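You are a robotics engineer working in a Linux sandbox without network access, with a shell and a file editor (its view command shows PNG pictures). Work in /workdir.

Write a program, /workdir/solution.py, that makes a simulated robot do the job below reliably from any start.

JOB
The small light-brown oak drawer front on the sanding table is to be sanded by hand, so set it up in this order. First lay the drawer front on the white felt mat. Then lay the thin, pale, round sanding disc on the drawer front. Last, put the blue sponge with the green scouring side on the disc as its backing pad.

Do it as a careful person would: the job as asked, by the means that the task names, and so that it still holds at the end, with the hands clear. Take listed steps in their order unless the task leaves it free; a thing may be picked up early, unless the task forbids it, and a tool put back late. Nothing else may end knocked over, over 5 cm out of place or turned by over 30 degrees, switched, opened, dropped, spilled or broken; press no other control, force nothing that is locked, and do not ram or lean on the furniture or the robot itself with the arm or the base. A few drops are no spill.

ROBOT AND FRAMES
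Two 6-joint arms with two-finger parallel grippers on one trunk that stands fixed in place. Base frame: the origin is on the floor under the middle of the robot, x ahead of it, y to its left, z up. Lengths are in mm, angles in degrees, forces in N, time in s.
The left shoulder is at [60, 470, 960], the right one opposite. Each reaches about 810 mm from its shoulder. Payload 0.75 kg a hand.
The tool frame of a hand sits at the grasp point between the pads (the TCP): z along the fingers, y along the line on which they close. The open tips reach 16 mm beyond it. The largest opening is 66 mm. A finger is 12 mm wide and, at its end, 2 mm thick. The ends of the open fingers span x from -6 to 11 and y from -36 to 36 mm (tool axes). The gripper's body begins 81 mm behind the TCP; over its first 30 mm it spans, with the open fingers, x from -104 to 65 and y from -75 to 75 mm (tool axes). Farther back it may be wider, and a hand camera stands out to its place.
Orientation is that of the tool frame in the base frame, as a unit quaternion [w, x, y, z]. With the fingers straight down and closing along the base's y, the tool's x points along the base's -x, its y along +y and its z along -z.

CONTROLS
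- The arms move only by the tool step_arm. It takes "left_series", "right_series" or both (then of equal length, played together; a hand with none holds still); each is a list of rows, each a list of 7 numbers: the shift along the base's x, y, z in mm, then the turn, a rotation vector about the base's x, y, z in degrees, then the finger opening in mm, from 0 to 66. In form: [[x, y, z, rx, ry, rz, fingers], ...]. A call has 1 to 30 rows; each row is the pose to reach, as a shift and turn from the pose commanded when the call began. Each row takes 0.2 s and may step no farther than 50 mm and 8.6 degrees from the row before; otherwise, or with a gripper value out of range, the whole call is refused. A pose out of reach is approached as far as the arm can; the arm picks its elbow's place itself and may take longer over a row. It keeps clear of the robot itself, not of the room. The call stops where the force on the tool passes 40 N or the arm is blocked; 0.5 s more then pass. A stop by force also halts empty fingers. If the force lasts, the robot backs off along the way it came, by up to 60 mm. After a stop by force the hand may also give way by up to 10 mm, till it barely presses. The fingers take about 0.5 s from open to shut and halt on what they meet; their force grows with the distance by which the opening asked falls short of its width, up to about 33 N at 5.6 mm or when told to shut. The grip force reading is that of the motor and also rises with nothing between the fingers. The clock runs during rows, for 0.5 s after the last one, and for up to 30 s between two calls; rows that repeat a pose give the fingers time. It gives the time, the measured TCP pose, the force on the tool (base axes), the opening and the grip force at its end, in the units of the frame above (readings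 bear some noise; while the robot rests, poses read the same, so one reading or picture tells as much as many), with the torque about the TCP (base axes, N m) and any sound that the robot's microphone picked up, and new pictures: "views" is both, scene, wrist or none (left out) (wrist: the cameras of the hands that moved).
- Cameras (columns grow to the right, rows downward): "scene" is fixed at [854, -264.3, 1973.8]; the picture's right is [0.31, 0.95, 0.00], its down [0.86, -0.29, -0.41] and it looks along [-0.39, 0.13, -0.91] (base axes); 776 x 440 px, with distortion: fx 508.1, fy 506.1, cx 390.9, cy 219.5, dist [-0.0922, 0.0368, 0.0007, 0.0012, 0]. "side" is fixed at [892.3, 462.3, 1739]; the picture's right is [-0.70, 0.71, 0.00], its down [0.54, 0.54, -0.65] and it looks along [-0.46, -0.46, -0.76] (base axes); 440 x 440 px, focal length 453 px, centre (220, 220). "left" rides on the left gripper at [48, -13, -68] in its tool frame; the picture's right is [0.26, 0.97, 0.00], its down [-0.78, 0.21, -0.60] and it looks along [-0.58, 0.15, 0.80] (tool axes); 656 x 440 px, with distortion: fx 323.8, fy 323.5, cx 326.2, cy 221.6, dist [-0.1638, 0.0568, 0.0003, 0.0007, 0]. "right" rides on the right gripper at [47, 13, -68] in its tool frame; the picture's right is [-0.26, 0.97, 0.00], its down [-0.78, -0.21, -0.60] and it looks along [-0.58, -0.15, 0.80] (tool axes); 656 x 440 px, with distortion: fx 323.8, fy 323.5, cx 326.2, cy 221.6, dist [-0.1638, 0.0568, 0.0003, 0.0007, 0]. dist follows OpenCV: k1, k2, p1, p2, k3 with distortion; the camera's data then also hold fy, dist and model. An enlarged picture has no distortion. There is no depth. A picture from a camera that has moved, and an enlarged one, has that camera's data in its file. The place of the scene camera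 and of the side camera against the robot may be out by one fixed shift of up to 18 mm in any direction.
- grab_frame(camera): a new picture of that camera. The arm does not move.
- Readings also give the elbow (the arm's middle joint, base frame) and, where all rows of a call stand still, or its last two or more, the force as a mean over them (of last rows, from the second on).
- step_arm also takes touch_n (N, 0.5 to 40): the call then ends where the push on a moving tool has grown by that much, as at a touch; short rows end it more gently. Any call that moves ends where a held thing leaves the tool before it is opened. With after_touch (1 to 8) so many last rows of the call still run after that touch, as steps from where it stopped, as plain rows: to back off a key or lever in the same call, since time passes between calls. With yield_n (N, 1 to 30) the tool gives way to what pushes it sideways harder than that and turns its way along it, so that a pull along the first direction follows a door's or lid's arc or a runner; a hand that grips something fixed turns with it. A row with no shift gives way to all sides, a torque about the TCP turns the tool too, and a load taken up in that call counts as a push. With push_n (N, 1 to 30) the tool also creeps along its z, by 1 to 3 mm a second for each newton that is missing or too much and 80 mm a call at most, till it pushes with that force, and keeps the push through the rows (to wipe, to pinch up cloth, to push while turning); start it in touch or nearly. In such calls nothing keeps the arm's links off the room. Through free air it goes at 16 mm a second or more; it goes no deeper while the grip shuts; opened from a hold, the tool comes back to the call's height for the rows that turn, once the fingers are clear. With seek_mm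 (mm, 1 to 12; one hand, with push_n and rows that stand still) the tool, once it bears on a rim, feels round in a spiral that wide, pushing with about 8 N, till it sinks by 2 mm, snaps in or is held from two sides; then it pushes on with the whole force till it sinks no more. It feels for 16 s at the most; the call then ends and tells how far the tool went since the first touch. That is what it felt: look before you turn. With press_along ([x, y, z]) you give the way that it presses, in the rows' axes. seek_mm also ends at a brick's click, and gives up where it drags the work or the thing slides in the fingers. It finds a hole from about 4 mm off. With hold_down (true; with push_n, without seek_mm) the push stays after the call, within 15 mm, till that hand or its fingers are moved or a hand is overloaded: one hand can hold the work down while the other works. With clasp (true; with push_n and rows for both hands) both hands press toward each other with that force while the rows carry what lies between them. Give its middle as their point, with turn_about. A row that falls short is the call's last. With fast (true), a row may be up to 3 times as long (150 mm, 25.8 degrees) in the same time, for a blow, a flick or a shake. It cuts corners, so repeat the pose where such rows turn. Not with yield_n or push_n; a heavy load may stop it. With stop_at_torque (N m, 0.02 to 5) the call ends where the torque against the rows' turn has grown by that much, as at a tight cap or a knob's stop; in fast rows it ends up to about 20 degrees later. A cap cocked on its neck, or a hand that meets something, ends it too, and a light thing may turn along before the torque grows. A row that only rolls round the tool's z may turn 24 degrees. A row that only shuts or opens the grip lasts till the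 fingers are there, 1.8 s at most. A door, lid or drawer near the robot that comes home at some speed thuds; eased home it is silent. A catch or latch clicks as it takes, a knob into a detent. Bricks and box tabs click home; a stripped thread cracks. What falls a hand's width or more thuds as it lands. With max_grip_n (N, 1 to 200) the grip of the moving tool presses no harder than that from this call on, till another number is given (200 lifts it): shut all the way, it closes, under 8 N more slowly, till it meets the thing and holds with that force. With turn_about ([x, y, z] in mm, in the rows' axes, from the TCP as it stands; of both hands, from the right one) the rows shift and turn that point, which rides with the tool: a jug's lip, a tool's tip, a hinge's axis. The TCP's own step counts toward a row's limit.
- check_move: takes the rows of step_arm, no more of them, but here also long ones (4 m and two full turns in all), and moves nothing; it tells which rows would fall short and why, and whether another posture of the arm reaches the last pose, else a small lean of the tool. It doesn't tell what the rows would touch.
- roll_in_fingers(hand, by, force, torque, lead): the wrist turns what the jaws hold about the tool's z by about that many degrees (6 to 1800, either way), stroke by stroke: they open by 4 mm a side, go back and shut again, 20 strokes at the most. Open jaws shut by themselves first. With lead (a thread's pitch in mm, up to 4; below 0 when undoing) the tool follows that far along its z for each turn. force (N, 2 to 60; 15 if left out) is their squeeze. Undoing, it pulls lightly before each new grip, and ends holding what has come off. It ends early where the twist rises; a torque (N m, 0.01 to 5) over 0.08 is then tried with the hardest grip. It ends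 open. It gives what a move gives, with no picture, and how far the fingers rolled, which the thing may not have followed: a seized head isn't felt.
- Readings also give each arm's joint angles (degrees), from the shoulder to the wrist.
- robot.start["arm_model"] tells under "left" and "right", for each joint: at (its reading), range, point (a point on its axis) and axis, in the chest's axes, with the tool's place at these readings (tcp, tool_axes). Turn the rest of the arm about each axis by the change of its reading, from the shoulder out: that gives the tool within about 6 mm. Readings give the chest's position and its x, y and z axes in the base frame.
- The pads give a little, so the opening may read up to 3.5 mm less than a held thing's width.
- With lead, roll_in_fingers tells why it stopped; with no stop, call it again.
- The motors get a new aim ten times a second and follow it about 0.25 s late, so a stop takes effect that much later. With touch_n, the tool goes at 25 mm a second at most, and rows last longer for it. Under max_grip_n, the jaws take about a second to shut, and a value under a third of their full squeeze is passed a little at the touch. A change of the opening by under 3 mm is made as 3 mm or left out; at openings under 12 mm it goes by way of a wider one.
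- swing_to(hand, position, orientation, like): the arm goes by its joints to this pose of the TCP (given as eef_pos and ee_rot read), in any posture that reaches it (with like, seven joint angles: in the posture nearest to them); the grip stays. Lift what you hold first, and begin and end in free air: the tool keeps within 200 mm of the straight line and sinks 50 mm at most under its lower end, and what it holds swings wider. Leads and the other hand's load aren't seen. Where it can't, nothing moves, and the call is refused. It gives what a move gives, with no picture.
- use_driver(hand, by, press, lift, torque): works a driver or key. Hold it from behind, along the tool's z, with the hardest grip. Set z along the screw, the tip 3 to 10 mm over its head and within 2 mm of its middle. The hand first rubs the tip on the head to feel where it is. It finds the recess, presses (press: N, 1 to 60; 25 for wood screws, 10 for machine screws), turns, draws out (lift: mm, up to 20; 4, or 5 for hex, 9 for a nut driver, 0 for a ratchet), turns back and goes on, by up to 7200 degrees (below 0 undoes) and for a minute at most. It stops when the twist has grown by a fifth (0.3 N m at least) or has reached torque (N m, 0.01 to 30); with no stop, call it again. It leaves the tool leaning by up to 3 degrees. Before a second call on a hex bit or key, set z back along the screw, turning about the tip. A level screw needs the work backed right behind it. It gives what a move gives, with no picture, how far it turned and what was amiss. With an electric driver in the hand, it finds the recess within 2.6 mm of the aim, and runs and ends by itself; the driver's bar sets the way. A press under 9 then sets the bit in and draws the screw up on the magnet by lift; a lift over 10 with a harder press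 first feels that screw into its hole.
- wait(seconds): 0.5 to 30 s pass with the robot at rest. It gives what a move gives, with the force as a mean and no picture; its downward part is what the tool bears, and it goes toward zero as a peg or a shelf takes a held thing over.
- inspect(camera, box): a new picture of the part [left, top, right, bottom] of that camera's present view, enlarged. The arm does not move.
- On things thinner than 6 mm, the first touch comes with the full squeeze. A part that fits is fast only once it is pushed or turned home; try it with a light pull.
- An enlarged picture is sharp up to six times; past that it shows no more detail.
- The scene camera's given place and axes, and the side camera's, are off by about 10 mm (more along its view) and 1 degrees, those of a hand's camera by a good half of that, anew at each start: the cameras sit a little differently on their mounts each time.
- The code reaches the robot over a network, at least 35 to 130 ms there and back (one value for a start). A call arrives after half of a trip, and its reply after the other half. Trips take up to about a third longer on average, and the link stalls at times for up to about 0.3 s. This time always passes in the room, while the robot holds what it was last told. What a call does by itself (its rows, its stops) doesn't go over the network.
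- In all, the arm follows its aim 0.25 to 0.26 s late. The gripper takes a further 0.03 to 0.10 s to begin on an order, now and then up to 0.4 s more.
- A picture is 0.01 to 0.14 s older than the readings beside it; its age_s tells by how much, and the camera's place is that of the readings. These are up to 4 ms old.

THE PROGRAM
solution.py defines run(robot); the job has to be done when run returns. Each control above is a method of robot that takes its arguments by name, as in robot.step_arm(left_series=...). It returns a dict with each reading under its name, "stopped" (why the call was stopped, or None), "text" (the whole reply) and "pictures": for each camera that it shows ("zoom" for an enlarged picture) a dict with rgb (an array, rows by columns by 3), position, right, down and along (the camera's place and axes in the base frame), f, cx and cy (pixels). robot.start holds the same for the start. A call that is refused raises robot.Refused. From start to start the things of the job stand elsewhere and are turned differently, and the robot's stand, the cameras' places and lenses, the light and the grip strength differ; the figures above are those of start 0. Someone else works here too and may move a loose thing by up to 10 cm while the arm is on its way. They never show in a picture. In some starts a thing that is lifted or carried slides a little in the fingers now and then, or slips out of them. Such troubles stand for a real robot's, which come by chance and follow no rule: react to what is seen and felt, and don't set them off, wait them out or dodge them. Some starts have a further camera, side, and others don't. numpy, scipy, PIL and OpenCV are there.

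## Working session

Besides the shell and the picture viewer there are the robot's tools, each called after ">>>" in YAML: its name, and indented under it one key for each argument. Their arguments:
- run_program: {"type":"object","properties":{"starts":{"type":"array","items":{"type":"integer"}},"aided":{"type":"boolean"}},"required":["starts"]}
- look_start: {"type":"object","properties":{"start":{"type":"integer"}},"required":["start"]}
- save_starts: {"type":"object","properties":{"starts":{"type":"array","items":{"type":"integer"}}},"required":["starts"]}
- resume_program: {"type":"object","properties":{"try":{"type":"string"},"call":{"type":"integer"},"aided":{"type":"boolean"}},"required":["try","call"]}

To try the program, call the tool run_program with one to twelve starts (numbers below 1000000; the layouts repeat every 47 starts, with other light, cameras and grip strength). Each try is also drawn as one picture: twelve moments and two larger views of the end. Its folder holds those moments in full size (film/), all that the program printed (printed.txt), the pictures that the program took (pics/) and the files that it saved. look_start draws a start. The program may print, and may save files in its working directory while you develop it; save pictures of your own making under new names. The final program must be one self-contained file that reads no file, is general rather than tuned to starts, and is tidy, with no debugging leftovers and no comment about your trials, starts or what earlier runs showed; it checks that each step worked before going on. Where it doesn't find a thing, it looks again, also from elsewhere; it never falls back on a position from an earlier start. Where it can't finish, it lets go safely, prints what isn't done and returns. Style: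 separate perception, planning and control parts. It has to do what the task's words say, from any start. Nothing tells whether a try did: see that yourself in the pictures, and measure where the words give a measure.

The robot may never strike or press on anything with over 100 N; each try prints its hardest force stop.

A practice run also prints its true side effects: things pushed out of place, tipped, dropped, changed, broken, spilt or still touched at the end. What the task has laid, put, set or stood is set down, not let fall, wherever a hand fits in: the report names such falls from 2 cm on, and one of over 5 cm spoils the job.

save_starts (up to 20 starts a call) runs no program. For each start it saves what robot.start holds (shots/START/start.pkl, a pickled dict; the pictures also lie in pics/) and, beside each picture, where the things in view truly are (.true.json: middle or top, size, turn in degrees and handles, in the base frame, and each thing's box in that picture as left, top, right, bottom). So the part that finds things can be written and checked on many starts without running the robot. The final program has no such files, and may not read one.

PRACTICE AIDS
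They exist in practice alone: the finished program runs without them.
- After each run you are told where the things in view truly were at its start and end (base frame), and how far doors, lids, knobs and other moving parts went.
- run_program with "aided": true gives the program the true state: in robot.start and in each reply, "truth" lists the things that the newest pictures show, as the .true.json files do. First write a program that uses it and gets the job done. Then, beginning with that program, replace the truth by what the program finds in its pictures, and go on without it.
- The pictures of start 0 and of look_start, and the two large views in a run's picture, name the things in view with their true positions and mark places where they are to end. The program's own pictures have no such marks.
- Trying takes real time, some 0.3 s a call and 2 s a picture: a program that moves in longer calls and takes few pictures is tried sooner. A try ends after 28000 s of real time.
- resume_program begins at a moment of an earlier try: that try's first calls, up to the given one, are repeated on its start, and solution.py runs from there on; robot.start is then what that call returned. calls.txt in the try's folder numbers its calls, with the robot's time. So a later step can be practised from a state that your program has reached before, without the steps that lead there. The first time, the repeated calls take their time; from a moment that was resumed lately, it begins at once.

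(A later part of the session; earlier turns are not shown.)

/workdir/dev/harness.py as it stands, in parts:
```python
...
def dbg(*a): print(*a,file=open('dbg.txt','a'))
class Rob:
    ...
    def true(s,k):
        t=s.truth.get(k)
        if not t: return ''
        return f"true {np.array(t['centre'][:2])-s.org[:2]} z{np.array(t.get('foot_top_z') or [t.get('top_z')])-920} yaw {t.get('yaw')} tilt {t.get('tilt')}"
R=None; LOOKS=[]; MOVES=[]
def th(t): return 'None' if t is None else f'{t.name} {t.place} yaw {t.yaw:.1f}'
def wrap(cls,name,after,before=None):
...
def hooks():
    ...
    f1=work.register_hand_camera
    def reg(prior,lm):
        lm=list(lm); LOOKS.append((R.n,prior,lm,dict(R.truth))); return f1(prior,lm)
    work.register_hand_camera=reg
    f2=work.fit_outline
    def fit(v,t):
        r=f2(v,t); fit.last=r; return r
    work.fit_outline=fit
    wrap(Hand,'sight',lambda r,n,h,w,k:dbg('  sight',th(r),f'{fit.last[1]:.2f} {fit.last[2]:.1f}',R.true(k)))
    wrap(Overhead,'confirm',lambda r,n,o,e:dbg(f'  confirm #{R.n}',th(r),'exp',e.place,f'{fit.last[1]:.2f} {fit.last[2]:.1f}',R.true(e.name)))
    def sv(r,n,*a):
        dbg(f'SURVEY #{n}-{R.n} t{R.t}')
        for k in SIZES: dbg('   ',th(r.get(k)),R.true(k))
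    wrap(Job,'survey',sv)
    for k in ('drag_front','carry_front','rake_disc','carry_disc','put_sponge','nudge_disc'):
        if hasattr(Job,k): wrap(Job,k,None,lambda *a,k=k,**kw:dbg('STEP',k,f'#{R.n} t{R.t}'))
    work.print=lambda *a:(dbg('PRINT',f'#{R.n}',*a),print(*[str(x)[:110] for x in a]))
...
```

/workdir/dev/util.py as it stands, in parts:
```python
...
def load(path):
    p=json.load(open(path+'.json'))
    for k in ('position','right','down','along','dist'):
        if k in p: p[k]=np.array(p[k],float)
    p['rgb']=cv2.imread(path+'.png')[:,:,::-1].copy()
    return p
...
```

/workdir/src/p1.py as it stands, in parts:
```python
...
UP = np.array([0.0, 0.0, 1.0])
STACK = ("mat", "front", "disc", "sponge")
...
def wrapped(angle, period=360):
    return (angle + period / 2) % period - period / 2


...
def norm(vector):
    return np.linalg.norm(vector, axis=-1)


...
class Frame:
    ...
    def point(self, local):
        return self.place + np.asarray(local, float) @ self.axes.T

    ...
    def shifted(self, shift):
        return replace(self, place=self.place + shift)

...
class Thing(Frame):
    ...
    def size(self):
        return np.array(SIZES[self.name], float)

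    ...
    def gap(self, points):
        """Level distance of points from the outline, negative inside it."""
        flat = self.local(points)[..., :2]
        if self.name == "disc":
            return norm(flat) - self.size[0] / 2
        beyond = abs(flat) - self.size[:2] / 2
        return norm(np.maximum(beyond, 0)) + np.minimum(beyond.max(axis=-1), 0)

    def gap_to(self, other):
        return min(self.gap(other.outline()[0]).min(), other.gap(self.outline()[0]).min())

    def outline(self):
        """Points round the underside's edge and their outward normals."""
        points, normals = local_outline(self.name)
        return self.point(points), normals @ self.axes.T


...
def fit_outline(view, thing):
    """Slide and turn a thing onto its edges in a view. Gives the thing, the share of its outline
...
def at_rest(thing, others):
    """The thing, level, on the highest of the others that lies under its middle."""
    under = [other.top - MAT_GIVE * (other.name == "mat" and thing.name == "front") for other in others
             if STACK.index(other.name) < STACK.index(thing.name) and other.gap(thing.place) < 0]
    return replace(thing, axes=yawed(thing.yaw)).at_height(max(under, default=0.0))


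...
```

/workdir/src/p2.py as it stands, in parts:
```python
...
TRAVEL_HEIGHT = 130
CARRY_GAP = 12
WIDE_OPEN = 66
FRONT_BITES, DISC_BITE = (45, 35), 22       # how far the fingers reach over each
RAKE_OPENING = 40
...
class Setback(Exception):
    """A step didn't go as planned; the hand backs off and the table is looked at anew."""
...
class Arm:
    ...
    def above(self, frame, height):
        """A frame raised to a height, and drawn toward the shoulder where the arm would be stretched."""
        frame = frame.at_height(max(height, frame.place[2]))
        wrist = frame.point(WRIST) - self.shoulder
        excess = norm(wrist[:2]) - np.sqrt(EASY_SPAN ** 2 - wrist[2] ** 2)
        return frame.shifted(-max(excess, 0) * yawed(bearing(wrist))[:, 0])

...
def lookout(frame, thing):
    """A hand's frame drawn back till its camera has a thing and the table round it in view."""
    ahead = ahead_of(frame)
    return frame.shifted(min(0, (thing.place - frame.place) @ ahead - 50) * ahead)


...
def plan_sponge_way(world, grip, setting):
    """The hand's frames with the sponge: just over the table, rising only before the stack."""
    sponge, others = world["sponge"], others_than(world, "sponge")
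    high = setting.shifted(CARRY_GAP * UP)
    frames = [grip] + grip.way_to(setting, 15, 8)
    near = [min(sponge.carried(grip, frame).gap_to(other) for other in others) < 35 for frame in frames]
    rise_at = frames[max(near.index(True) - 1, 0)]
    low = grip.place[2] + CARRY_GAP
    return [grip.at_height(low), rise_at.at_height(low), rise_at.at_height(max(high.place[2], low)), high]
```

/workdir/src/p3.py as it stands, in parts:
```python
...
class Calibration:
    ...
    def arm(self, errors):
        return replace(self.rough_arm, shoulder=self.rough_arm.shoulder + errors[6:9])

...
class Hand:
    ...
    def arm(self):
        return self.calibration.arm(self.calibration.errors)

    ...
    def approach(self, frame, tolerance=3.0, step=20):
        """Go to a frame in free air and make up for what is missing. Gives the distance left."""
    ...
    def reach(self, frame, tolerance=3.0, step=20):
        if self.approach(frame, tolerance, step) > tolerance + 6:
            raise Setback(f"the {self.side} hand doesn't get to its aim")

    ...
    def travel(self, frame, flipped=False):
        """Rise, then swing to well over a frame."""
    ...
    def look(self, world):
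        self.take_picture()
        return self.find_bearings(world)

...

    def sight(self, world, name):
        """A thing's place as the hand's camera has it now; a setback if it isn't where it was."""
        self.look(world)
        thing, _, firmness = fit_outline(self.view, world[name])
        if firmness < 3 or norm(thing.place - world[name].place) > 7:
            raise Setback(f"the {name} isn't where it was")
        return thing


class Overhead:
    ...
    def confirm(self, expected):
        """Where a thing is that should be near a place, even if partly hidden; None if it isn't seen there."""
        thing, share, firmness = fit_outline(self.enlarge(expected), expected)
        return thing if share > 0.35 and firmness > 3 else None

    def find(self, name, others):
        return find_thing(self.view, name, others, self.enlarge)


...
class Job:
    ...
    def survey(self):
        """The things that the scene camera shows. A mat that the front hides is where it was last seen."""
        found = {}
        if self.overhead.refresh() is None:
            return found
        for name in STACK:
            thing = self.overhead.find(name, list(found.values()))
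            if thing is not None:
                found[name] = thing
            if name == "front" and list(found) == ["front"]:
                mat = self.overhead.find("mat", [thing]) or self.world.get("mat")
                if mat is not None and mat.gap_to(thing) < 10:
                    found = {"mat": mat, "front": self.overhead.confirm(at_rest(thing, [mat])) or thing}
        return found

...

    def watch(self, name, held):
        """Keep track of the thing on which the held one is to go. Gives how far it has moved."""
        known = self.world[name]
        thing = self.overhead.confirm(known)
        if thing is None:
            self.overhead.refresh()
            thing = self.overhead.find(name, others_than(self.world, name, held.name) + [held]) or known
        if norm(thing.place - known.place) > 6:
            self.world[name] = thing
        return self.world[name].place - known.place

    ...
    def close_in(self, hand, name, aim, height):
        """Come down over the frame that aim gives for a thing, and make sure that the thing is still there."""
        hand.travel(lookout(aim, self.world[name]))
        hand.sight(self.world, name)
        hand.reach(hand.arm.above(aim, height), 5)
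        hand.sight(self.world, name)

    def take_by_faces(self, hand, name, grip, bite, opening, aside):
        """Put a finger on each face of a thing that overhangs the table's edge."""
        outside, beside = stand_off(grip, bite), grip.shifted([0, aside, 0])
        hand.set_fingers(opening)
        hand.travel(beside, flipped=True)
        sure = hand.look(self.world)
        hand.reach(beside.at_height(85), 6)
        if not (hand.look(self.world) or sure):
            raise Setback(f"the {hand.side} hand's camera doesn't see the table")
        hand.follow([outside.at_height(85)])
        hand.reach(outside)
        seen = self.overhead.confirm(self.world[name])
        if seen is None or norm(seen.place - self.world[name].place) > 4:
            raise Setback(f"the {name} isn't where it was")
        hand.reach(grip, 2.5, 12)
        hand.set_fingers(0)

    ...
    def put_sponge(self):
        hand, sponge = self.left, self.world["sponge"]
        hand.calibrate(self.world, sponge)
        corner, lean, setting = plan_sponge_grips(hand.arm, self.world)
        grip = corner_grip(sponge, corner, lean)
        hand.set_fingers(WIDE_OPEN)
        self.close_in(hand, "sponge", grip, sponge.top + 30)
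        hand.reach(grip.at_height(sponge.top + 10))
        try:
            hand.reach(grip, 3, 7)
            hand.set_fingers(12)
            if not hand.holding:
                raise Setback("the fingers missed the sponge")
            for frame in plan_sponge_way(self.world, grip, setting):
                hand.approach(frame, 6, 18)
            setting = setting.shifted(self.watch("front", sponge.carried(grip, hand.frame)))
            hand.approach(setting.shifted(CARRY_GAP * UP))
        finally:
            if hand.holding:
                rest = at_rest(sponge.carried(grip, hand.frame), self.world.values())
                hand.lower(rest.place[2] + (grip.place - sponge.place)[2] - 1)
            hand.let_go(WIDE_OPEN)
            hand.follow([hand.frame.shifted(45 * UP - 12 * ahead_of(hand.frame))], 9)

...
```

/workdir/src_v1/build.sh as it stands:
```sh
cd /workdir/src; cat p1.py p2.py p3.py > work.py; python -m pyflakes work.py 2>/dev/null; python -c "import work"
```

```bash
cd /workdir/src; python - <<'E'
import re
def sub(f,a,b):
    s=open(f).read(); assert s.count(a)==1,(f,a,s.count(a)); open(f,'w').write(s.replace(a,b))
sub('p1.py','''    def outline(self):
        """Points round''','''    def stray_from(self, other):
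        """How far the same thing lies from another sighting of it, at its outline's worst point."""
        turned = 0 if self.name == "disc" else np.radians(abs(wrapped(self.yaw - other.yaw, 180)))
        return norm((self.place - other.place)[:2]) + turned * self.size[0] / 4

    def outline(self):
        """Points round''')
sub('p2.py','''CARRY_GAP = 12
''','''CARRY_GAP = 12
SPONGE_GAP = 30                             # its far end droops
''')
sub('p2.py','''    high = setting.shifted(CARRY_GAP * UP)''','''    high = setting.shifted(SPONGE_GAP * UP)''')
sub('p2.py','''    low = grip.place[2] + CARRY_GAP
''','''    low = grip.place[2] + SPONGE_GAP
''')
sub('p3.py','''
    def sight(self, world, name):
        """A thing's place as the hand's camera has it now; a setback if it isn't where it was."""
        self.look(world)
        thing, _, firmness = fit_outline(self.view, world[name])
        if firmness < 3 or norm(thing.place - world[name].place) > 7:
            raise Setback(f"the {name} isn't where it was")
        return thing
''','''
    def sees_in_place(self, thing):
        seen, _, firmness = fit_outline(self.view, thing)
        return firmness > 3 and seen.stray_from(thing) < 6
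''')
sub('p3.py','''        hand.travel(lookout(aim, self.world[name]))
        hand.sight(self.world, name)
        hand.reach(hand.arm.above(aim, height), 5)
        hand.sight(self.world, name)
''','''        hand.travel(lookout(aim, self.world[name]))
        hand.look(self.world)
        hand.reach(hand.arm.above(aim, height), 5)
        hand.look(self.world)
        if not hand.sees_in_place(self.world[name]):
            self.check_in_place(name)
''')
sub('p3.py','''        seen = self.overhead.confirm(self.world[name])
        if seen is None or norm(seen.place - self.world[name].place) > 4:
            raise Setback(f"the {name} isn't where it was")
''','''        self.check_in_place(name)
''')
sub('p3.py','''    def watch(self, name, held):''','''    def check_in_place(self, name):
        seen = self.overhead.confirm(self.world[name])
        if seen is None or seen.stray_from(self.world[name]) > 5:
            raise Setback(f"the {name} isn't where it was")

    def watch(self, name, held):''')
sub('p3.py','''        for name in STACK:
            thing = self.overhead.find(name, list(found.values()))
            if thing is not None:
                found[name] = thing
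            if name == "front" and list(found) == ["front"]:
                mat = self.overhead.find("mat", [thing]) or self.world.get("mat")
                if mat is not None and mat.gap_to(thing) < 10:
                    found = {"mat": mat, "front": self.overhead.confirm(at_rest(thing, [mat])) or thing}
        return found''','''        for name in ("front", "mat", "disc", "sponge"):
            thing = self.overhead.find(name, list(found.values()))
            if name == "mat" and "front" in found:
                front, last = found["front"], self.world.get("mat")
                thing = thing or (last if last and front.gap(last.place) < 0 else None)
                if thing and thing.gap(front.place) < 0:
                    found["front"] = self.overhead.confirm(at_rest(front, [thing])) or at_rest(front, [thing])
            if thing:
                found[name] = thing
        return found''')
sub('p3.py','''hand.approach(setting.shifted(CARRY_GAP * UP))''','''hand.approach(setting.shifted(SPONGE_GAP * UP))''')
sub('../dev/harness.py','''    wrap(Hand,'sight',lambda r,n,h,w,k:dbg('  sight',th(r),f'{fit.last[1]:.2f} {fit.last[2]:.1f}',R.true(k)))''','''    wrap(Hand,'sees_in_place',lambda r,n,h,t:dbg('  sight',r,th(fit.last[0]),f'{fit.last[1]:.2f} {fit.last[2]:.1f}',R.true(t.name)))''')
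E
sh build.sh
cat > /workdir/dev/summ.py <<'E'
import sys,glob,pickle,numpy as np,re
sys.path.insert(0,'/workdir/src')
np.set_printoptions(precision=0,suppress=True)
def key(t):
    for k,n in (('front','oak'),('mat','mat'),('disc','disc'),('sponge','sponge')):
        if n in t['name']: return k
for d in sorted(glob.glob(f'/workdir/runs/{sys.argv[1]}_start*'),key=lambda d:int(d.split('start')[1])):
    L=pickle.load(open(d+'/log.pkl','rb')); txt=open(d+'/dbg.txt').read()
    steps=[(int(n),s) for s,n in re.findall(r'STEP (\w+) #(\d+)',txt)]
    last={}; ev=[]
    for n,k,kw,r in L['calls']:
        step=([s for m,s in steps if m<n] or ['-'])[-1]
        if r.get('stopped'): ev.append(f'#{n} STOP {r["stopped"][:50]}')
        if r.get('sound') or 'thud' in r.get('text',''): ev.append(f'#{n} SOUND')
        for t in r.get('truth') or []:
            q=key(t)
            if not q: continue
            c=np.array(t['centre'],float)
            if q in last:
                mv=c-last[q]
                held=min(r.get('left_opening',99),r.get('right_opening',99))
                if np.linalg.norm(mv[:2])>4 and (q not in step or (k=='swing_to') ): ev.append(f'#{n} {step} {q} moved {mv}')
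            last[q]=c
    o=L['org']
    f=lambda a,b:(last[a]-last[b])[:2] if a in last and b in last else None
    print(d.split('/')[-1],' '.join(s for _,s in steps),'| f-m',f('front','mat'),'d-f',f('disc','front'),'s-d',f('sponge','disc'),'z',np.array([last[k][2]-920 for k in('front','disc','sponge') if k in last]))
    for e in ev[:8]: print('     ',e)
    for p in re.findall(r'PRINT (.*)',txt)[:6]:
        if 'Done' not in p: print('     ',p[:100])
E
cd /workdir; python dev/summ.py 021
```

```text
021_start1 drag_front carry_front rake_disc carry_disc put_sponge rake_disc rake_disc rake_disc rake_disc | f-m [-1.  0.] d-f [-26. -68.] s-d [30. 64.] z [16. 29. 40.]
      #141 put_sponge disc moved [-28. -63.   1.]
      #160 Setback: no way to pull the disc to the table's edge
      #171 Setback: no way to pull the disc to the table's edge
      #182 Setback: no way to pull the disc to the table's edge
      #193 Setback: no way to pull the disc to the table's edge
      #193 Not done.
021_start8 drag_front carry_front rake_disc carry_disc put_sponge rake_disc rake_disc rake_disc rake_disc | f-m [ 0. -2.] d-f [-40. -36.] s-d [36. 33.] z [17. 27. 42.]
      #140 put_sponge disc moved [-34. -33.  -1.]
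      #158 Setback: no way to pull the disc to the table's edge
      #169 Setback: no way to pull the disc to the table's edge
      #180 Setback: no way to pull the disc to the table's edge
      #191 Setback: no way to pull the disc to the table's edge
      #191 Not done.
021_start9 drag_front drag_front drag_front drag_front drag_front drag_front drag_front drag_front drag_front | f-m [  64. -247.] d-f [ 48. 415.] s-d [-64. 231.] z [10.  1. 16.]
      #12 Setback: the front isn't where it was
      #21 Setback: the front isn't where it was
      #30 Setback: the front isn't where it was
      #39 Setback: the front isn't where it was
      #48 Setback: the front isn't where it was
      #57 Setback: the front isn't where it was
021_start13 carry_front rake_disc carry_disc put_sponge | f-m [-2.  0.] d-f [7. 5.] s-d [-1. -2.] z [16. 25. 42.]
021_start16 drag_front carry_front rake_disc carry_disc put_sponge | f-m [ 3. -1.] d-f [ 4. -5.] s-d [2. 4.] z [16. 28. 45.]
021_start21 drag_front carry_front rake_disc carry_disc put_sponge | f-m [0. 2.] d-f [-3. -9.] s-d [4. 9.] z [16. 25. 42.]
021_start26 drag_front drag_front drag_front carry_front rake_disc carry_disc put_sponge rake_disc rake_disc | f-m [ 0. -1.] d-f [-12. -40.] s-d [14. 38.] z [16. 27. 42.]
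      #146 STOP stopped in row 2 (left hand): the held thing left 
      #154 put_sponge disc moved [-12. -35.  -1.]
      #12 Setback: the front isn't where it was
      #23 Setback: the front isn't where it was
      #169 Setback: no way to pull the disc to the table's edge
      #177 Setback: no way to pull the disc to the table's edge
      #177 Not done.
021_start27 drag_front carry_front rake_disc carry_disc put_sponge | f-m [ 1. -2.] d-f [-2.  0.] s-d [2. 2.] z [16. 28. 45.]
```

>>> run_program:
  starts: [1,2,3,4,5,6,7,8,9,10,11,12]
  aided: true

```text
start 1: the program ran to its end; ended at 146 s after 146 calls; force stops 0; side effects: none; picture: runs/022_start1/film.png
truly, at the start (base frame, mm): oak drawer front middle [562.0, -313.0, 930.0], turned -85.0 degrees; clean filter mat middle [510.0, -65.0, 924.0], turned -90.0 degrees; new P240 sanding disc middle [537.0, 119.0, 921.0], turned 42.0 degrees; sponge middle [522.0, 313.0, 936.0]
truly, at the end (base frame, mm): oak drawer front middle [508.0, -62.0, 936.0], turned -1.0 degrees; clean filter mat middle [510.0, -64.0, 923.0], turned -90.0 degrees; new P240 sanding disc middle [509.0, -63.0, 947.0], turned -30.0 degrees; sponge middle [510.0, -65.0, 965.0]
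truly, parts that move: sander switch slides from 0 (shut) to 10 (open) mm: 0 at the start, 0 to 0 on the way, 0 at the end
Done.

start 2: the program ran to its end; ended at 144 s after 132 calls; force stops 0; side effects: none; picture: runs/022_start2/film.png
truly, at the start (base frame, mm): oak drawer front middle [580.0, -255.0, 930.0], turned -11.0 degrees; clean filter mat middle [510.0, -15.0, 924.0], turned -90.0 degrees; new P240 sanding disc middle [522.0, 171.0, 921.0], turned 11.0 degrees; sponge middle [509.0, 408.0, 936.0]; emergency stop middle [688.0, -841.0, 870.0], slid to 0.0 (shut 0.0, open 6.0); zone selector middle [670.0, -876.0, 859.0], turned to 0.0 degrees (shut 0.0, open 90.0); yellow reset button middle [650.0, -909.0, 853.0], slid to -0.0 (shut 0.0, open 4.0); vacuum selector middle [628.0, -937.0, 855.0], turned to 0.0 degrees (shut 0.0, open 60.0)
truly, at the end (base frame, mm): oak drawer front middle [512.0, -17.0, 936.0], turned -1.0 degrees; clean filter mat middle [510.0, -15.0, 923.0], turned -90.0 degrees; new P240 sanding disc middle [513.0, -20.0, 948.0], turned -60.0 degrees; sponge middle [512.0, -17.0, 965.0]
truly, parts that move: emergency stop slides from 0 (shut) to 6 (open) mm: 0 at the start, 0 to 0 on the way, 0 at the end; zone selector turns from 0 (shut) to 90 (open) degrees: 0 at the start, 0 to 0 on the way, 0 at the end; yellow reset button slides from 0 (shut) to 4 (open) mm: -0 at the start, -0 to -0 on the way, -0 at the end; vacuum selector turns from 0 (shut) to 60 (open) degrees: 0 at the start, 0 to 0 on the way, 0 at the end; fan filter louvre turns from 0 (shut) to 80 (open) degrees: -0 at the start, -0 to -0 on the way, -0 at the end
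Done.

start 3: the program ran to its end; ended at 146 s after 147 calls; force stops 0; side effects: none; picture: runs/022_start3/film.png
truly, at the start (base frame, mm): oak drawer front middle [497.0, -231.0, 930.0], turned 179.0 degrees; clean filter mat middle [460.0, -15.0, 924.0], turned -90.0 degrees; new P240 sanding disc middle [537.0, 225.0, 921.0], turned -136.0 degrees; sponge middle [509.0, 515.0, 936.0]; emergency stop middle [638.0, -841.0, 870.0], slid to 0.0 (shut 0.0, open 6.0); zone selector middle [620.0, -876.0, 859.0], turned to 0.0 degrees (shut 0.0, open 90.0); yellow reset button middle [600.0, -909.0, 853.0], slid to -0.0 (shut 0.0, open 4.0); vacuum selector middle [578.0, -937.0, 855.0], turned to 0.0 degrees (shut 0.0, open 60.0); red stop button middle [560.0, -968.0, 849.0], slid to -0.0 (shut 0.0, open 4.0)
truly, at the end (base frame, mm): oak drawer front middle [463.0, -16.0, 936.0], turned 179.0 degrees; clean filter mat middle [460.0, -15.0, 923.0], turned -90.0 degrees; new P240 sanding disc middle [464.0, -18.0, 948.0], turned 154.0 degrees; sponge middle [463.0, -16.0, 965.0]
truly, parts that move: emergency stop slides from 0 (shut) to 6 (open) mm: 0 at the start, 0 to 0 on the way, 0 at the end; zone selector turns from 0 (shut) to 90 (open) degrees: 0 at the start, 0 to 0 on the way, 0 at the end; yellow reset button slides from 0 (shut) to 4 (open) mm: -0 at the start, -0 to -0 on the way, -0 at the end; vacuum selector turns from 0 (shut) to 60 (open) degrees: 0 at the start, 0 to 0 on the way, 0 at the end; red stop button slides from 0 (shut) to 4 (open) mm: -0 at the start, -0 to -0 on the way, -0 at the end; fan filter louvre turns from 0 (shut) to 80 (open) degrees: -0 at the start, -0 to -0 on the way, -0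 at the end; sander switch slides from 0 (shut) to 10 (open) mm: 0 at the start, 0 to 0 on the way, 0 at the end
Done.

start 4: the program ran to its end; ended at 143 s after 145 calls; force stops 0; side effects: none; picture: runs/022_start4/film.png
truly, at the start (base frame, mm): oak drawer front middle [522.0, -246.0, 930.0], turned -4.0 degrees; clean filter mat middle [460.0, -15.0, 924.0], turned -90.0 degrees; new P240 sanding disc middle [476.0, 204.0, 921.0], turned -108.0 degrees; sponge middle [497.0, 395.0, 936.0]; emergency stop middle [638.0, -841.0, 870.0], slid to 0.0 (shut 0.0, open 6.0); zone selector middle [620.0, -876.0, 859.0], turned to 0.0 degrees (shut 0.0, open 90.0); yellow reset button middle [600.0, -909.0, 853.0], slid to -0.0 (shut 0.0, open 4.0); vacuum selector middle [578.0, -937.0, 855.0], turned to 0.0 degrees (shut 0.0, open 60.0); red stop button middle [560.0, -968.0, 849.0], slid to -0.0 (shut 0.0, open 4.0); green start button middle [539.0, -999.0, 847.0], slid to -0.0 (shut 0.0, open 4.0)
truly, at the end (base frame, mm): oak drawer front middle [460.0, -16.0, 936.0], turned -1.0 degrees; clean filter mat middle [460.0, -15.0, 923.0], turned -90.0 degrees; new P240 sanding disc middle [457.0, -18.0, 948.0], turned 177.0 degrees; sponge middle [458.0, -17.0, 965.0]
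truly, parts that move: emergency stop slides from 0 (shut) to 6 (open) mm: 0 at the start, 0 to 0 on the way, 0 at the end; zone selector turns from 0 (shut) to 90 (open) degrees: 0 at the start, 0 to 0 on the way, 0 at the end; yellow reset button slides from 0 (shut) to 4 (open) mm: -0 at the start, -0 to -0 on the way, -0 at the end; vacuum selector turns from 0 (shut) to 60 (open) degrees: 0 at the start, 0 to 0 on the way, 0 at the end; red stop button slides from 0 (shut) to 4 (open) mm: -0 at the start, -0 to -0 on the way, -0 at the end; green start button slides from 0 (shut) to 4 (open) mm: -0 at the start, -0 to -0 on the way, -0 at the end; sander switch slides from 0 (shut) to 10 (open) mm: 0 at the start, 0 to 0 on the way, 0 at the end
Done.

start 5: the program ran to its end; ended at 138 s after 143 calls; force stops 0; side effects: none; picture: runs/022_start5/film.png
truly, at the start (base frame, mm): oak drawer front middle [497.0, -295.0, 930.0], turned -3.0 degrees; clean filter mat middle [460.0, -65.0, 924.0], turned -90.0 degrees; new P240 sanding disc middle [455.0, 103.0, 921.0], turned -73.0 degrees; sponge middle [462.0, 382.0, 936.0]
truly, at the end (base frame, mm): oak drawer front middle [459.0, -66.0, 936.0], turned 0.0 degrees; clean filter mat middle [460.0, -65.0, 923.0], turned -90.0 degrees; new P240 sanding disc middle [460.0, -68.0, 947.0], turned -145.0 degrees; sponge middle [460.0, -74.0, 965.0]
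truly, parts that move: fan filter louvre turns from 0 (shut) to 80 (open) degrees: -0 at the start, -0 to -0 on the way, -0 at the end; sander switch slides from 0 (shut) to 10 (open) mm: 0 at the start, 0 to 0 on the way, 0 at the end
Done.

start 6: the program ran to its end; ended at 180 s after 172 calls; force stops 0; side effects: none; picture: runs/022_start6/film.png
truly, at the start (base frame, mm): oak drawer front middle [575.0, -312.0, 930.0], turned -36.0 degrees; clean filter mat middle [510.0, -65.0, 924.0], turned -90.0 degrees; new P240 sanding disc middle [526.0, 206.0, 921.0], turned 108.0 degrees; sponge middle [497.0, 373.0, 936.0]
truly, at the end (base frame, mm): oak drawer front middle [510.0, -67.0, 936.0], turned 0.0 degrees; clean filter mat middle [510.0, -64.0, 923.0], turned -90.0 degrees; new P240 sanding disc middle [510.0, -70.0, 947.0], turned 36.0 degrees; sponge middle [511.0, -70.0, 965.0]
truly, parts that move: fan filter louvre turns from 0 (shut) to 80 (open) degrees: -0 at the start, -0 to -0 on the way, -0 at the end
Setback: the front isn't where it was
Done.

start 7: the program ran to its end; ended at 139 s after 144 calls; force stops 0; side effects: none; picture: runs/022_start7/film.png
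truly, at the start (base frame, mm): oak drawer front middle [501.0, -267.0, 930.0], turned 40.0 degrees; clean filter mat middle [460.0, -15.0, 924.0], turned -90.0 degrees; new P240 sanding disc middle [490.0, 171.0, 921.0], turned -76.0 degrees; sponge middle [562.0, 486.0, 936.0]; emergency stop middle [638.0, -841.0, 870.0], slid to 0.0 (shut 0.0, open 6.0); zone selector middle [620.0, -876.0, 859.0], turned to 0.0 degrees (shut 0.0, open 90.0)
truly, at the end (base frame, mm): oak drawer front middle [461.0, -16.0, 937.0], turned -1.0 degrees; clean filter mat middle [460.0, -15.0, 923.0], turned -90.0 degrees; new P240 sanding disc middle [463.0, -16.0, 948.0], turned -149.0 degrees; sponge middle [463.0, -17.0, 965.0]
truly, parts that move: emergency stop slides from 0 (shut) to 6 (open) mm: 0 at the start, 0 to 0 on the way, 0 at the end; zone selector turns from 0 (shut) to 90 (open) degrees: 0 at the start, 0 to 0 on the way, 0 at the end; fan filter louvre turns from 0 (shut) to 80 (open) degrees: -0 at the start, -0 to -0 on the way, -0 at the end; sander switch slides from 0 (shut) to 10 (open) mm: 0 at the start, 0 to 0 on the way, 0 at the end
Done.

start 8: the program ran to its end; ended at 159 s after 153 calls; force stops 0; side effects: none; picture: runs/022_start8/film.png
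truly, at the start (base frame, mm): oak drawer front middle [569.0, -362.0, 930.0], turned -156.0 degrees; clean filter mat middle [510.0, -115.0, 924.0], turned -90.0 degrees; new P240 sanding disc middle [501.0, 139.0, 921.0], turned 99.0 degrees; sponge middle [626.0, 270.0, 936.0]
truly, at the end (base frame, mm): oak drawer front middle [508.0, -114.0, 936.0], turned 180.0 degrees; clean filter mat middle [510.0, -114.0, 923.0], turned -90.0 degrees; new P240 sanding disc middle [508.0, -118.0, 947.0], turned 30.0 degrees; sponge middle [510.0, -118.0, 965.0]
truly, parts that move: fan filter louvre turns from 0 (shut) to 80 (open) degrees: -0 at the start, -0 to -0 on the way, -0 at the end; sander switch slides from 0 (shut) to 10 (open) mm: 0 at the start, 0 to 0 on the way, 0 at the end
Done.

start 9: the program ran to its end; ended at 153 s after 153 calls; force stops 0; side effects: none; picture: runs/022_start9/film.png
truly, at the start (base frame, mm): oak drawer front middle [574.0, -212.0, 930.0], turned 92.0 degrees; clean filter mat middle [510.0, 35.0, 924.0], turned -90.0 degrees; new P240 sanding disc middle [622.0, 203.0, 921.0], turned 92.0 degrees; sponge middle [558.0, 434.0, 936.0]; emergency stop middle [688.0, -791.0, 870.0], slid to 0.0 (shut 0.0, open 6.0); zone selector middle [670.0, -826.0, 859.0], turned to 0.0 degrees (shut 0.0, open 90.0); vacuum selector middle [628.0, -887.0, 855.0], turned to 0.0 degrees (shut 0.0, open 60.0); yellow reset button middle [650.0, -859.0, 853.0], slid to -0.0 (shut 0.0, open 4.0); red stop button middle [610.0, -918.0, 849.0], slid to -0.0 (shut 0.0, open 4.0); green start button middle [590.0, -949.0, 847.0], slid to -0.0 (shut 0.0, open 4.0)
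truly, at the end (base frame, mm): oak drawer front middle [509.0, 33.0, 936.0], turned 179.0 degrees; clean filter mat middle [510.0, 35.0, 923.0], turned -90.0 degrees; new P240 sanding disc middle [510.0, 30.0, 948.0], turned 24.0 degrees; sponge middle [509.0, 34.0, 965.0]
truly, parts that move: emergency stop slides from 0 (shut) to 6 (open) mm: 0 at the start, 0 to 0 on the way, 0 at the end; zone selector turns from 0 (shut) to 90 (open) degrees: 0 at the start, 0 to 0 on the way, 0 at the end; vacuum selector turns from 0 (shut) to 60 (open) degrees: 0 at the start, 0 to 0 on the way, 0 at the end; yellow reset button slides from 0 (shut) to 4 (open) mm: -0 at the start, -0 to -0 on the way, -0 at the end; red stop button slides from 0 (shut) to 4 (open) mm: -0 at the start, -0 to -0 on the way, -0 at the end; green start button slides from 0 (shut) to 4 (open) mm: -0 at the start, -0 to -0 on the way, -0 at the end; fan filter louvre turns from 0 (shut) to 80 (open) degrees: -0 at the start, -0 to -0 on the way, -0 at the end; sander switch slides from 0 (shut) to 10 (open) mm: 0 at the start, 0 to 0 on the way, 0 at the end
Done.

start 10: the program ran to its end; ended at 156 s after 152 calls; force stops 0; side effects: none; picture: runs/022_start10/film.png
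truly, at the start (base frame, mm): oak drawer front middle [553.0, -331.0, 930.0], turned 153.0 degrees; clean filter mat middle [510.0, -65.0, 924.0], turned -90.0 degrees; new P240 sanding disc middle [534.0, 244.0, 921.0], turned -140.0 degrees; sponge middle [514.0, 417.0, 936.0]; emergency stop middle [688.0, -891.0, 870.0], slid to 0.0 (shut 0.0, open 6.0)
truly, at the end (base frame, mm): oak drawer front middle [511.0, -66.0, 936.0], turned -180.0 degrees; clean filter mat middle [510.0, -64.0, 923.0], turned -90.0 degrees; new P240 sanding disc middle [515.0, -68.0, 947.0], turned 155.0 degrees; sponge middle [514.0, -65.0, 965.0]
truly, parts that move: emergency stop slides from 0 (shut) to 6 (open) mm: 0 at the start, 0 to 0 on the way, 0 at the end; fan filter louvre turns from 0 (shut) to 80 (open) degrees: -0 at the start, -0 to -0 on the way, -0 at the end; sander switch slides from 0 (shut) to 10 (open) mm: 0 at the start, 0 to 0 on the way, 0 at the end
Done.

start 11: the program ran to its end; ended at 187 s after 189 calls; force stops 0; side effects: none; picture: runs/022_start11/film.png
truly, at the start (base frame, mm): oak drawer front middle [555.0, -308.0, 930.0], turned -23.0 degrees; clean filter mat middle [510.0, -65.0, 924.0], turned -90.0 degrees; new P240 sanding disc middle [549.0, 217.0, 921.0], turned 14.0 degrees; sponge middle [529.0, 371.0, 936.0]
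truly, at the end (base frame, mm): oak drawer front middle [512.0, -67.0, 936.0], turned -1.0 degrees; clean filter mat middle [509.0, -64.0, 923.0], turned -90.0 degrees; new P240 sanding disc middle [512.0, -70.0, 947.0], turned -60.0 degrees; sponge middle [513.0, -68.0, 965.0]
truly, parts that move: fan filter louvre turns from 0 (shut) to 80 (open) degrees: -0 at the start, -0 to -0 on the way, -0 at the end; sander switch slides from 0 (shut) to 10 (open) mm: 0 at the start, 0 to 0 on the way, 0 at the end
Setback: the left hand stopped in row 2 (left hand): the held thing left the tool
Setback: the left hand stopped in row 2 (left hand): the held thing left the tool
Done.

start 12: the program ran to its end; ended at 146 s after 147 calls; force stops 0; side effects: none; picture: runs/022_start12/film.png
truly, at the start (base frame, mm): oak drawer front middle [503.0, -261.0, 930.0], turned 29.0 degrees; clean filter mat middle [460.0, -15.0, 924.0], turned -90.0 degrees; new P240 sanding disc middle [465.0, 205.0, 921.0], turned -159.0 degrees; sponge middle [532.0, 494.0, 936.0]; emergency stop middle [638.0, -841.0, 870.0], slid to 0.0 (shut 0.0, open 6.0)
truly, at the end (base frame, mm): oak drawer front middle [458.0, -17.0, 936.0], turned 0.0 degrees; clean filter mat middle [460.0, -15.0, 923.0], turned -90.0 degrees; new P240 sanding disc middle [457.0, -18.0, 947.0], turned 132.0 degrees; sponge middle [464.0, -28.0, 965.0]
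truly, parts that move: emergency stop slides from 0 (shut) to 6 (open) mm: 0 at the start, 0 to 0 on the way, 0 at the end; fan filter louvre turns from 0 (shut) to 80 (open) degrees: -0 at the start, -0 to -0 on the way, -0 at the end; sander switch slides from 0 (shut) to 10 (open) mm: 0 at the start, 0 to 0 on the way, 0 at the end
Done.
```

```bash
cd /workdir; python dev/summ.py 022; grep -B8 -A8 "PRINT.*isn't" runs/022_start6/dbg.txt | cut -c1-170; awk '/STEP put_sponge/{f=1} f' runs/022_start11/dbg.txt | grep -v "look #\|sight\|mat \[\|front \[\|disc \[" | head -42 | cut -c1-170
```

```text
022_start1 drag_front carry_front rake_disc carry_disc put_sponge | f-m [-2.  2.] d-f [ 1. -1.] s-d [ 1. -2.] z [16. 27. 45.]
022_start2 drag_front carry_front rake_disc carry_disc put_sponge | f-m [ 2. -2.] d-f [ 1. -3.] s-d [-1.  3.] z [16. 28. 45.]
022_start3 drag_front carry_front rake_disc carry_disc put_sponge | f-m [ 3. -1.] d-f [ 1. -2.] s-d [-1.  2.] z [16. 28. 45.]
022_start4 drag_front carry_front rake_disc carry_disc put_sponge | f-m [ 0. -1.] d-f [-3. -2.] s-d [1. 1.] z [16. 28. 45.]
022_start5 drag_front carry_front rake_disc carry_disc put_sponge | f-m [-1. -1.] d-f [ 1. -2.] s-d [ 0. -6.] z [16. 27. 45.]
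022_start6 drag_front carry_front drag_front carry_front rake_disc carry_disc put_sponge | f-m [ 0. -3.] d-f [ 0. -3.] s-d [1. 0.] z [16. 27. 45.]
      #37 Setback: the front isn't where it was
022_start7 drag_front carry_front rake_disc carry_disc put_sponge | f-m [ 1. -1.] d-f [2. 0.] s-d [ 0. -1.] z [17. 28. 45.]
022_start8 drag_front carry_front rake_disc carry_disc put_sponge | f-m [-2.  0.] d-f [ 0. -4.] s-d [2. 0.] z [16. 27. 45.]
      #130 STOP stopped in row 2 (left hand): the held thing left 
022_start9 drag_front carry_front rake_disc carry_disc put_sponge | f-m [-1. -2.] d-f [ 1. -3.] s-d [-1.  4.] z [16. 28. 45.]
      #129 STOP stopped in row 3 (left hand): the held thing left 
022_start10 drag_front carry_front rake_disc carry_disc put_sponge | f-m [ 1. -2.] d-f [ 4. -2.] s-d [-1.  3.] z [16. 27. 45.]
022_start11 drag_front carry_front rake_disc carry_disc put_sponge put_sponge put_sponge | f-m [ 3. -3.] d-f [ 0. -3.] s-d [1. 2.] z [16. 27. 45.]
      #130 STOP stopped in row 2 (left hand): the held thing left 
      #150 STOP stopped in row 2 (left hand): the held thing left 
      #132 Setback: the left hand stopped in row 2 (left hand): the held thing left the tool
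      #152 Setback: the left hand stopped in row 2 (left hand): the held thing left the tool
022_start12 drag_front carry_front rake_disc carry_disc put_sponge | f-m [-2. -2.] d-f [-1. -1.] s-d [  7. -10.] z [16. 27. 45.]
  look #30 True jump [ 0.3  1.8 -1.8] [-0.1  0.2 -0.3] res [-0.2  0.2  0. ] q0 [-0.2  0.2 -0.1  0.4 -0.1 -1.2]
  reach 1 err [-0.9 -0.3  3.2] #31 t30.9 r tip [ -39.2 -330.8   88.2] op 47.8 gf 0.1 F [1 2 7] q [  39   -7  157   44  -68 -110]
  look #32 True jump [ 0.  -0.1 -0.1] [-0.   0.1 -0. ] res [-0.1 -0.1 -0.1] q0 [-0.2  0.2 -0.2  0.5 -0.1 -1.2]
  follow   err [ 0.2 -0.7 -1.4] #33 t33.3 r tip [-101.1 -204.4   83.6] op 47.8 gf 0.1 F [ -2 -10   3] q [  73    5  142   77  -82 -122]
  reach 1 err [0.1 0.7 0.8] #34 t34.7 r tip [-101.1 -203.1    8.8] op 47.8 gf 0.0 F [-3 -8  6] q [  73   21  143   75  -85 -106]
  confirm #35 None exp [  66.7 -208.6    0. ] 0.00 0.0 true [ 122.5 -245. ] z[ 0. 21.] yaw -2.0 tilt 0
  let_go (48,) #36 t35.9 r tip [-101.  -203.3    8.2] op 47.8 gf 0.0 F [ 0  0 -8] q [  73   21  143   75  -85 -106]
  follow   err [0.6 0.2 2. ] #37 t37.7 r tip [-171.4 -201.    10.2] op 47.8 gf 0.0 F [  1   8 -10] q [  89   20  145   91  -90 -105]
PRINT #37 Setback: the front isn't where it was
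  follow   err [-0.2 -1.5 -0.2] #38 t39.0 r tip [-171.6 -202.4  129.8] op 47.8 gf 0.1 F [ 0 -2 -9] q [  89   -7  142   91  -90 -135]
  travel #39 t43.6 r tip [-171.1 -427.3  188.9] op 47.8 gf 0.0 F [ 2  1 -8] q [  0 -24 102   0 103  -1] 
SURVEY #39-44 t43.6
    mat [ 61.2 -21.8   0. ] yaw 0.0 true [ 61.5 -22. ] z[0. 8.] yaw -90.0 tilt 90
    front [ 147.5 -262.9    0. ] yaw -1.7 true [ 147.5 -263. ] z[ 0. 21.] yaw -2.0 tilt 0
    disc [ 77.8 250.2   0. ] yaw -90.0 true [ 77.5 249. ] z[0. 2.] yaw 108.0 tilt 0
    sponge [ 48.3 418.4   0. ] yaw 50.9 true [ 48.5 416. ] z[32.] yaw None tilt None
STEP drag_front #44 t43.6
STEP put_sponge #122 t121.9
  fingers (66,) #123 t125.3 l tip [-174.2  512.8  192.2] op 65.6 gf 0.0 F [-2  0 -4] q [  0 -24 101   0 103   0]
  travel #124 t127.0 l tip [ 37.2 446.9 140.1] op 65.6 gf 0.1 F [0 0 6] q [ -8  -4 103  43  61 -74] 
  reach 1 err [ 0.3 -0.2  2.3] #126 t128.9 l tip [ 48.4 438.1  64.3] op 65.6 gf 0.1 F [1 2 8] q [ -6   3 110  50  50 -84]
  reach 1 err [-1.2 -1.   0.8] #128 t130.2 l tip [ 46.9 437.3  42.8] op 65.6 gf 0.1 F [2 0 6] q [ -6   4 113  53  48 -88]
  reach 1 err [ 0.   0.8 -0.5] #129 t131.6 l tip [ 48.1 439.1  14.7] op 65.6 gf 0.1 F [1 1 7] q [ -7   7 115  56  45 -94]
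  let_go (66,) #131 t134.5 l tip [ 48.7 440.3  13.8] op 65.6 gf 0.1 F [ 0 -2 -9] q [ -7   7 115  57  45 -94]
  follow   err [ 1.  -0.7  7.8] #132 t136.3 l tip [ 42.  448.9  66.7] op 65.6 gf 0.1 F [  2  -2 -10] q [ -8   1 112  50  51 -86]
PRINT #132 Setback: the left hand stopped in row 2 (left hand): the held thing left the tool
  follow   err [ 1.9 -0.1 -1.5] #133 t137.6 l tip [ 43.8 448.8 128.5] op 65.6 gf 0.0 F [ 2 -1 -9] q [ -8  -2 104  44  59 -76]
  travel #134 t139.3 l tip [-174.2  514.   188.3] op 65.6 gf 0.1 F [ 3  1 -8] q [  0 -24 102   0 103   0] 
SURVEY #134-142 t139.3
    sponge [ 82.9 417.3   0. ] yaw -2.5 true [ 83.5 415. ] z[32.] yaw None tilt None
STEP put_sponge #142 t139.3
  fingers (66,) #143 t142.2 l tip [-174.6  514.3  189.2] op 65.6 gf 0.1 F [ 3  2 -5] q [  0 -24 101   0 103   0]
  travel #144 t143.9 l tip [ 38.5 446.5 140.7] op 65.6 gf 0.1 F [0 0 6] q [ -7  -4 104  43  58 -71] 
  reach 1 err [0.4 0.1 3.7] #146 t145.5 l tip [ 50.3 438.2  65.7] op 65.6 gf 0.1 F [1 3 6] q [ -6   2 111  49  48 -81]
  reach 1 err [-1.9 -0.3 -0.3] #148 t146.8 l tip [ 48.  437.8  41.7] op 65.6 gf 0.1 F [0 0 6] q [ -6   4 114  53  46 -87]
  reach 1 err [ 1.   0.  -0.6] #149 t148.2 l tip [ 50.9 438.1  14.7] op 65.6 gf 0.1 F [1 3 7] q [ -6   6 116  57  42 -92]
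  let_go (66,) #151 t151.2 l tip [ 51.9 438.6  14.6] op 65.6 gf 0.0 F [-2 -1 -8] q [ -6   7 116  57  42 -91]
  follow   err [3.2 0.5 8.2] #152 t153.0 l tip [ 46.9 447.9  67.7] op 65.6 gf 0.1 F [ 2 -1 -9] q [ -7   1 112  50  48 -83]
PRINT #152 Setback: the left hand stopped in row 2 (left hand): the held thing left the tool
  follow   err [-1.4  0.   0. ] #153 t154.2 l tip [ 45.5 448.  130. ] op 65.6 gf 0.1 F [ 2  0 -9] q [ -7  -3 105  44  56 -73]
  travel #154 t155.9 l tip [-174.   514.2  188.3] op 65.6 gf 0.1 F [ 4  1 -6] q [  0 -24 102   0 102   0] 
SURVEY #154-162 t155.9
    sponge [ 86.  417.2   0. ] yaw -6.5 true [ 86.5 414. ] z[32.] yaw None tilt None
STEP put_sponge #162 t155.9
  fingers (66,) #163 t158.7 l tip [-174.9  514.3  189.2] op 65.6 gf 0.0 F [ 3  1 -7] q [  0 -24 102   0 103   0]
  travel #164 t160.4 l tip [ 42.8 448.7 137.8] op 65.6 gf 0.1 F [-6 -1  2] q [ -8  -2 101  44  62 -76] 
  reach 1 err [-2.3  0.6  3.2] #166 t162.2 l tip [ 52.2 440.8  65.2] op 65.6 gf 0.0 F [1 2 7] q [ -7   3 109  49  52 -85]
  reach 1 err [-0.2 -0.8 -0.8] #168 t163.5 l tip [ 54.4 439.5  41.2] op 65.6 gf 0.0 F [0 0 5] q [ -7   6 111  53  50 -89]
  reach 1 err [ 0.8 -0.1  0.4] #169 t164.9 l tip [ 55.4 440.1  15.7] op 65.6 gf 0.1 F [2 1 6] q [ -7   9 113  56  47 -94]
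  fingers (12,) #170 t167.2 l tip [ 55.9 440.7  14.9] op 14.1 gf 9.4 F [2 2 6] q [ -7   9 113  56  47 -94]
  reach 1 err [-0.5  0.7 -1. ] #171 t168.2 l tip [ 54.1 440.9  44.3] op 13.8 gf 7.5 F [  1   0 -10] q [ -7   6 110  52  50 -88]
  reach 1 err [-0.5 -1.6 -3.8] #172 t172.2 l tip [ 37.8 158.9  41.5] op 13.8 gf 8.0 F [-13   9   0] q [ 36  15  98  25  25 -33]
  reach 1 err [ 1.6 -1.1 -3. ] #173 t173.5 l tip [ 39.9 159.4  70.7] op 13.8 gf 7.4 F [  0  -1 -10] q [ 35  14  94  21  30 -29]
  reach 1 err [-1.3  2.2 -2.9] #174 t175.9 l tip [27.5  0.7 70.8] op 13.8 gf 7.7 F [-15  18  -4] q [51 34 61 -1 40  1]
  reach 1 err [ 0.8 -0.2 -0.5] #176 t176.8 l tip [29.7 -1.7 73.3] op 13.8 gf 8.0 F [-15  20  -6] q [51 35 60 -2 41  2]
  follow C err [-1.2  0.5  2. ] #177 t179.0 l tip [28.5 -1.2 44.7] op 13.8 gf 7.8 F [ 2 -3  7] q [51 35 64 -2 36  3]
  let_go (66,) #178 t180.2 l tip [28.4 -0.6 42.5] op 65.9 gf 0.1 F [ 4 -3 -2] q [51 36 64 -2 36  2]
  follow   err [ 0.9  0.3 -9.9] #179 t182.1 l tip [21.4  8.8 77.5] op 65.9 gf 0.1 F [ 1  0 -9] q [51 32 63 -2 41  2]
  follow   err [-1.1 -0.8 -4.6] #180 t183.0 l tip [ 20.3   8.  125.4] op 65.9 gf 0.1 F [-12  14  -8] q [51 32 54 -1 51  2]
```

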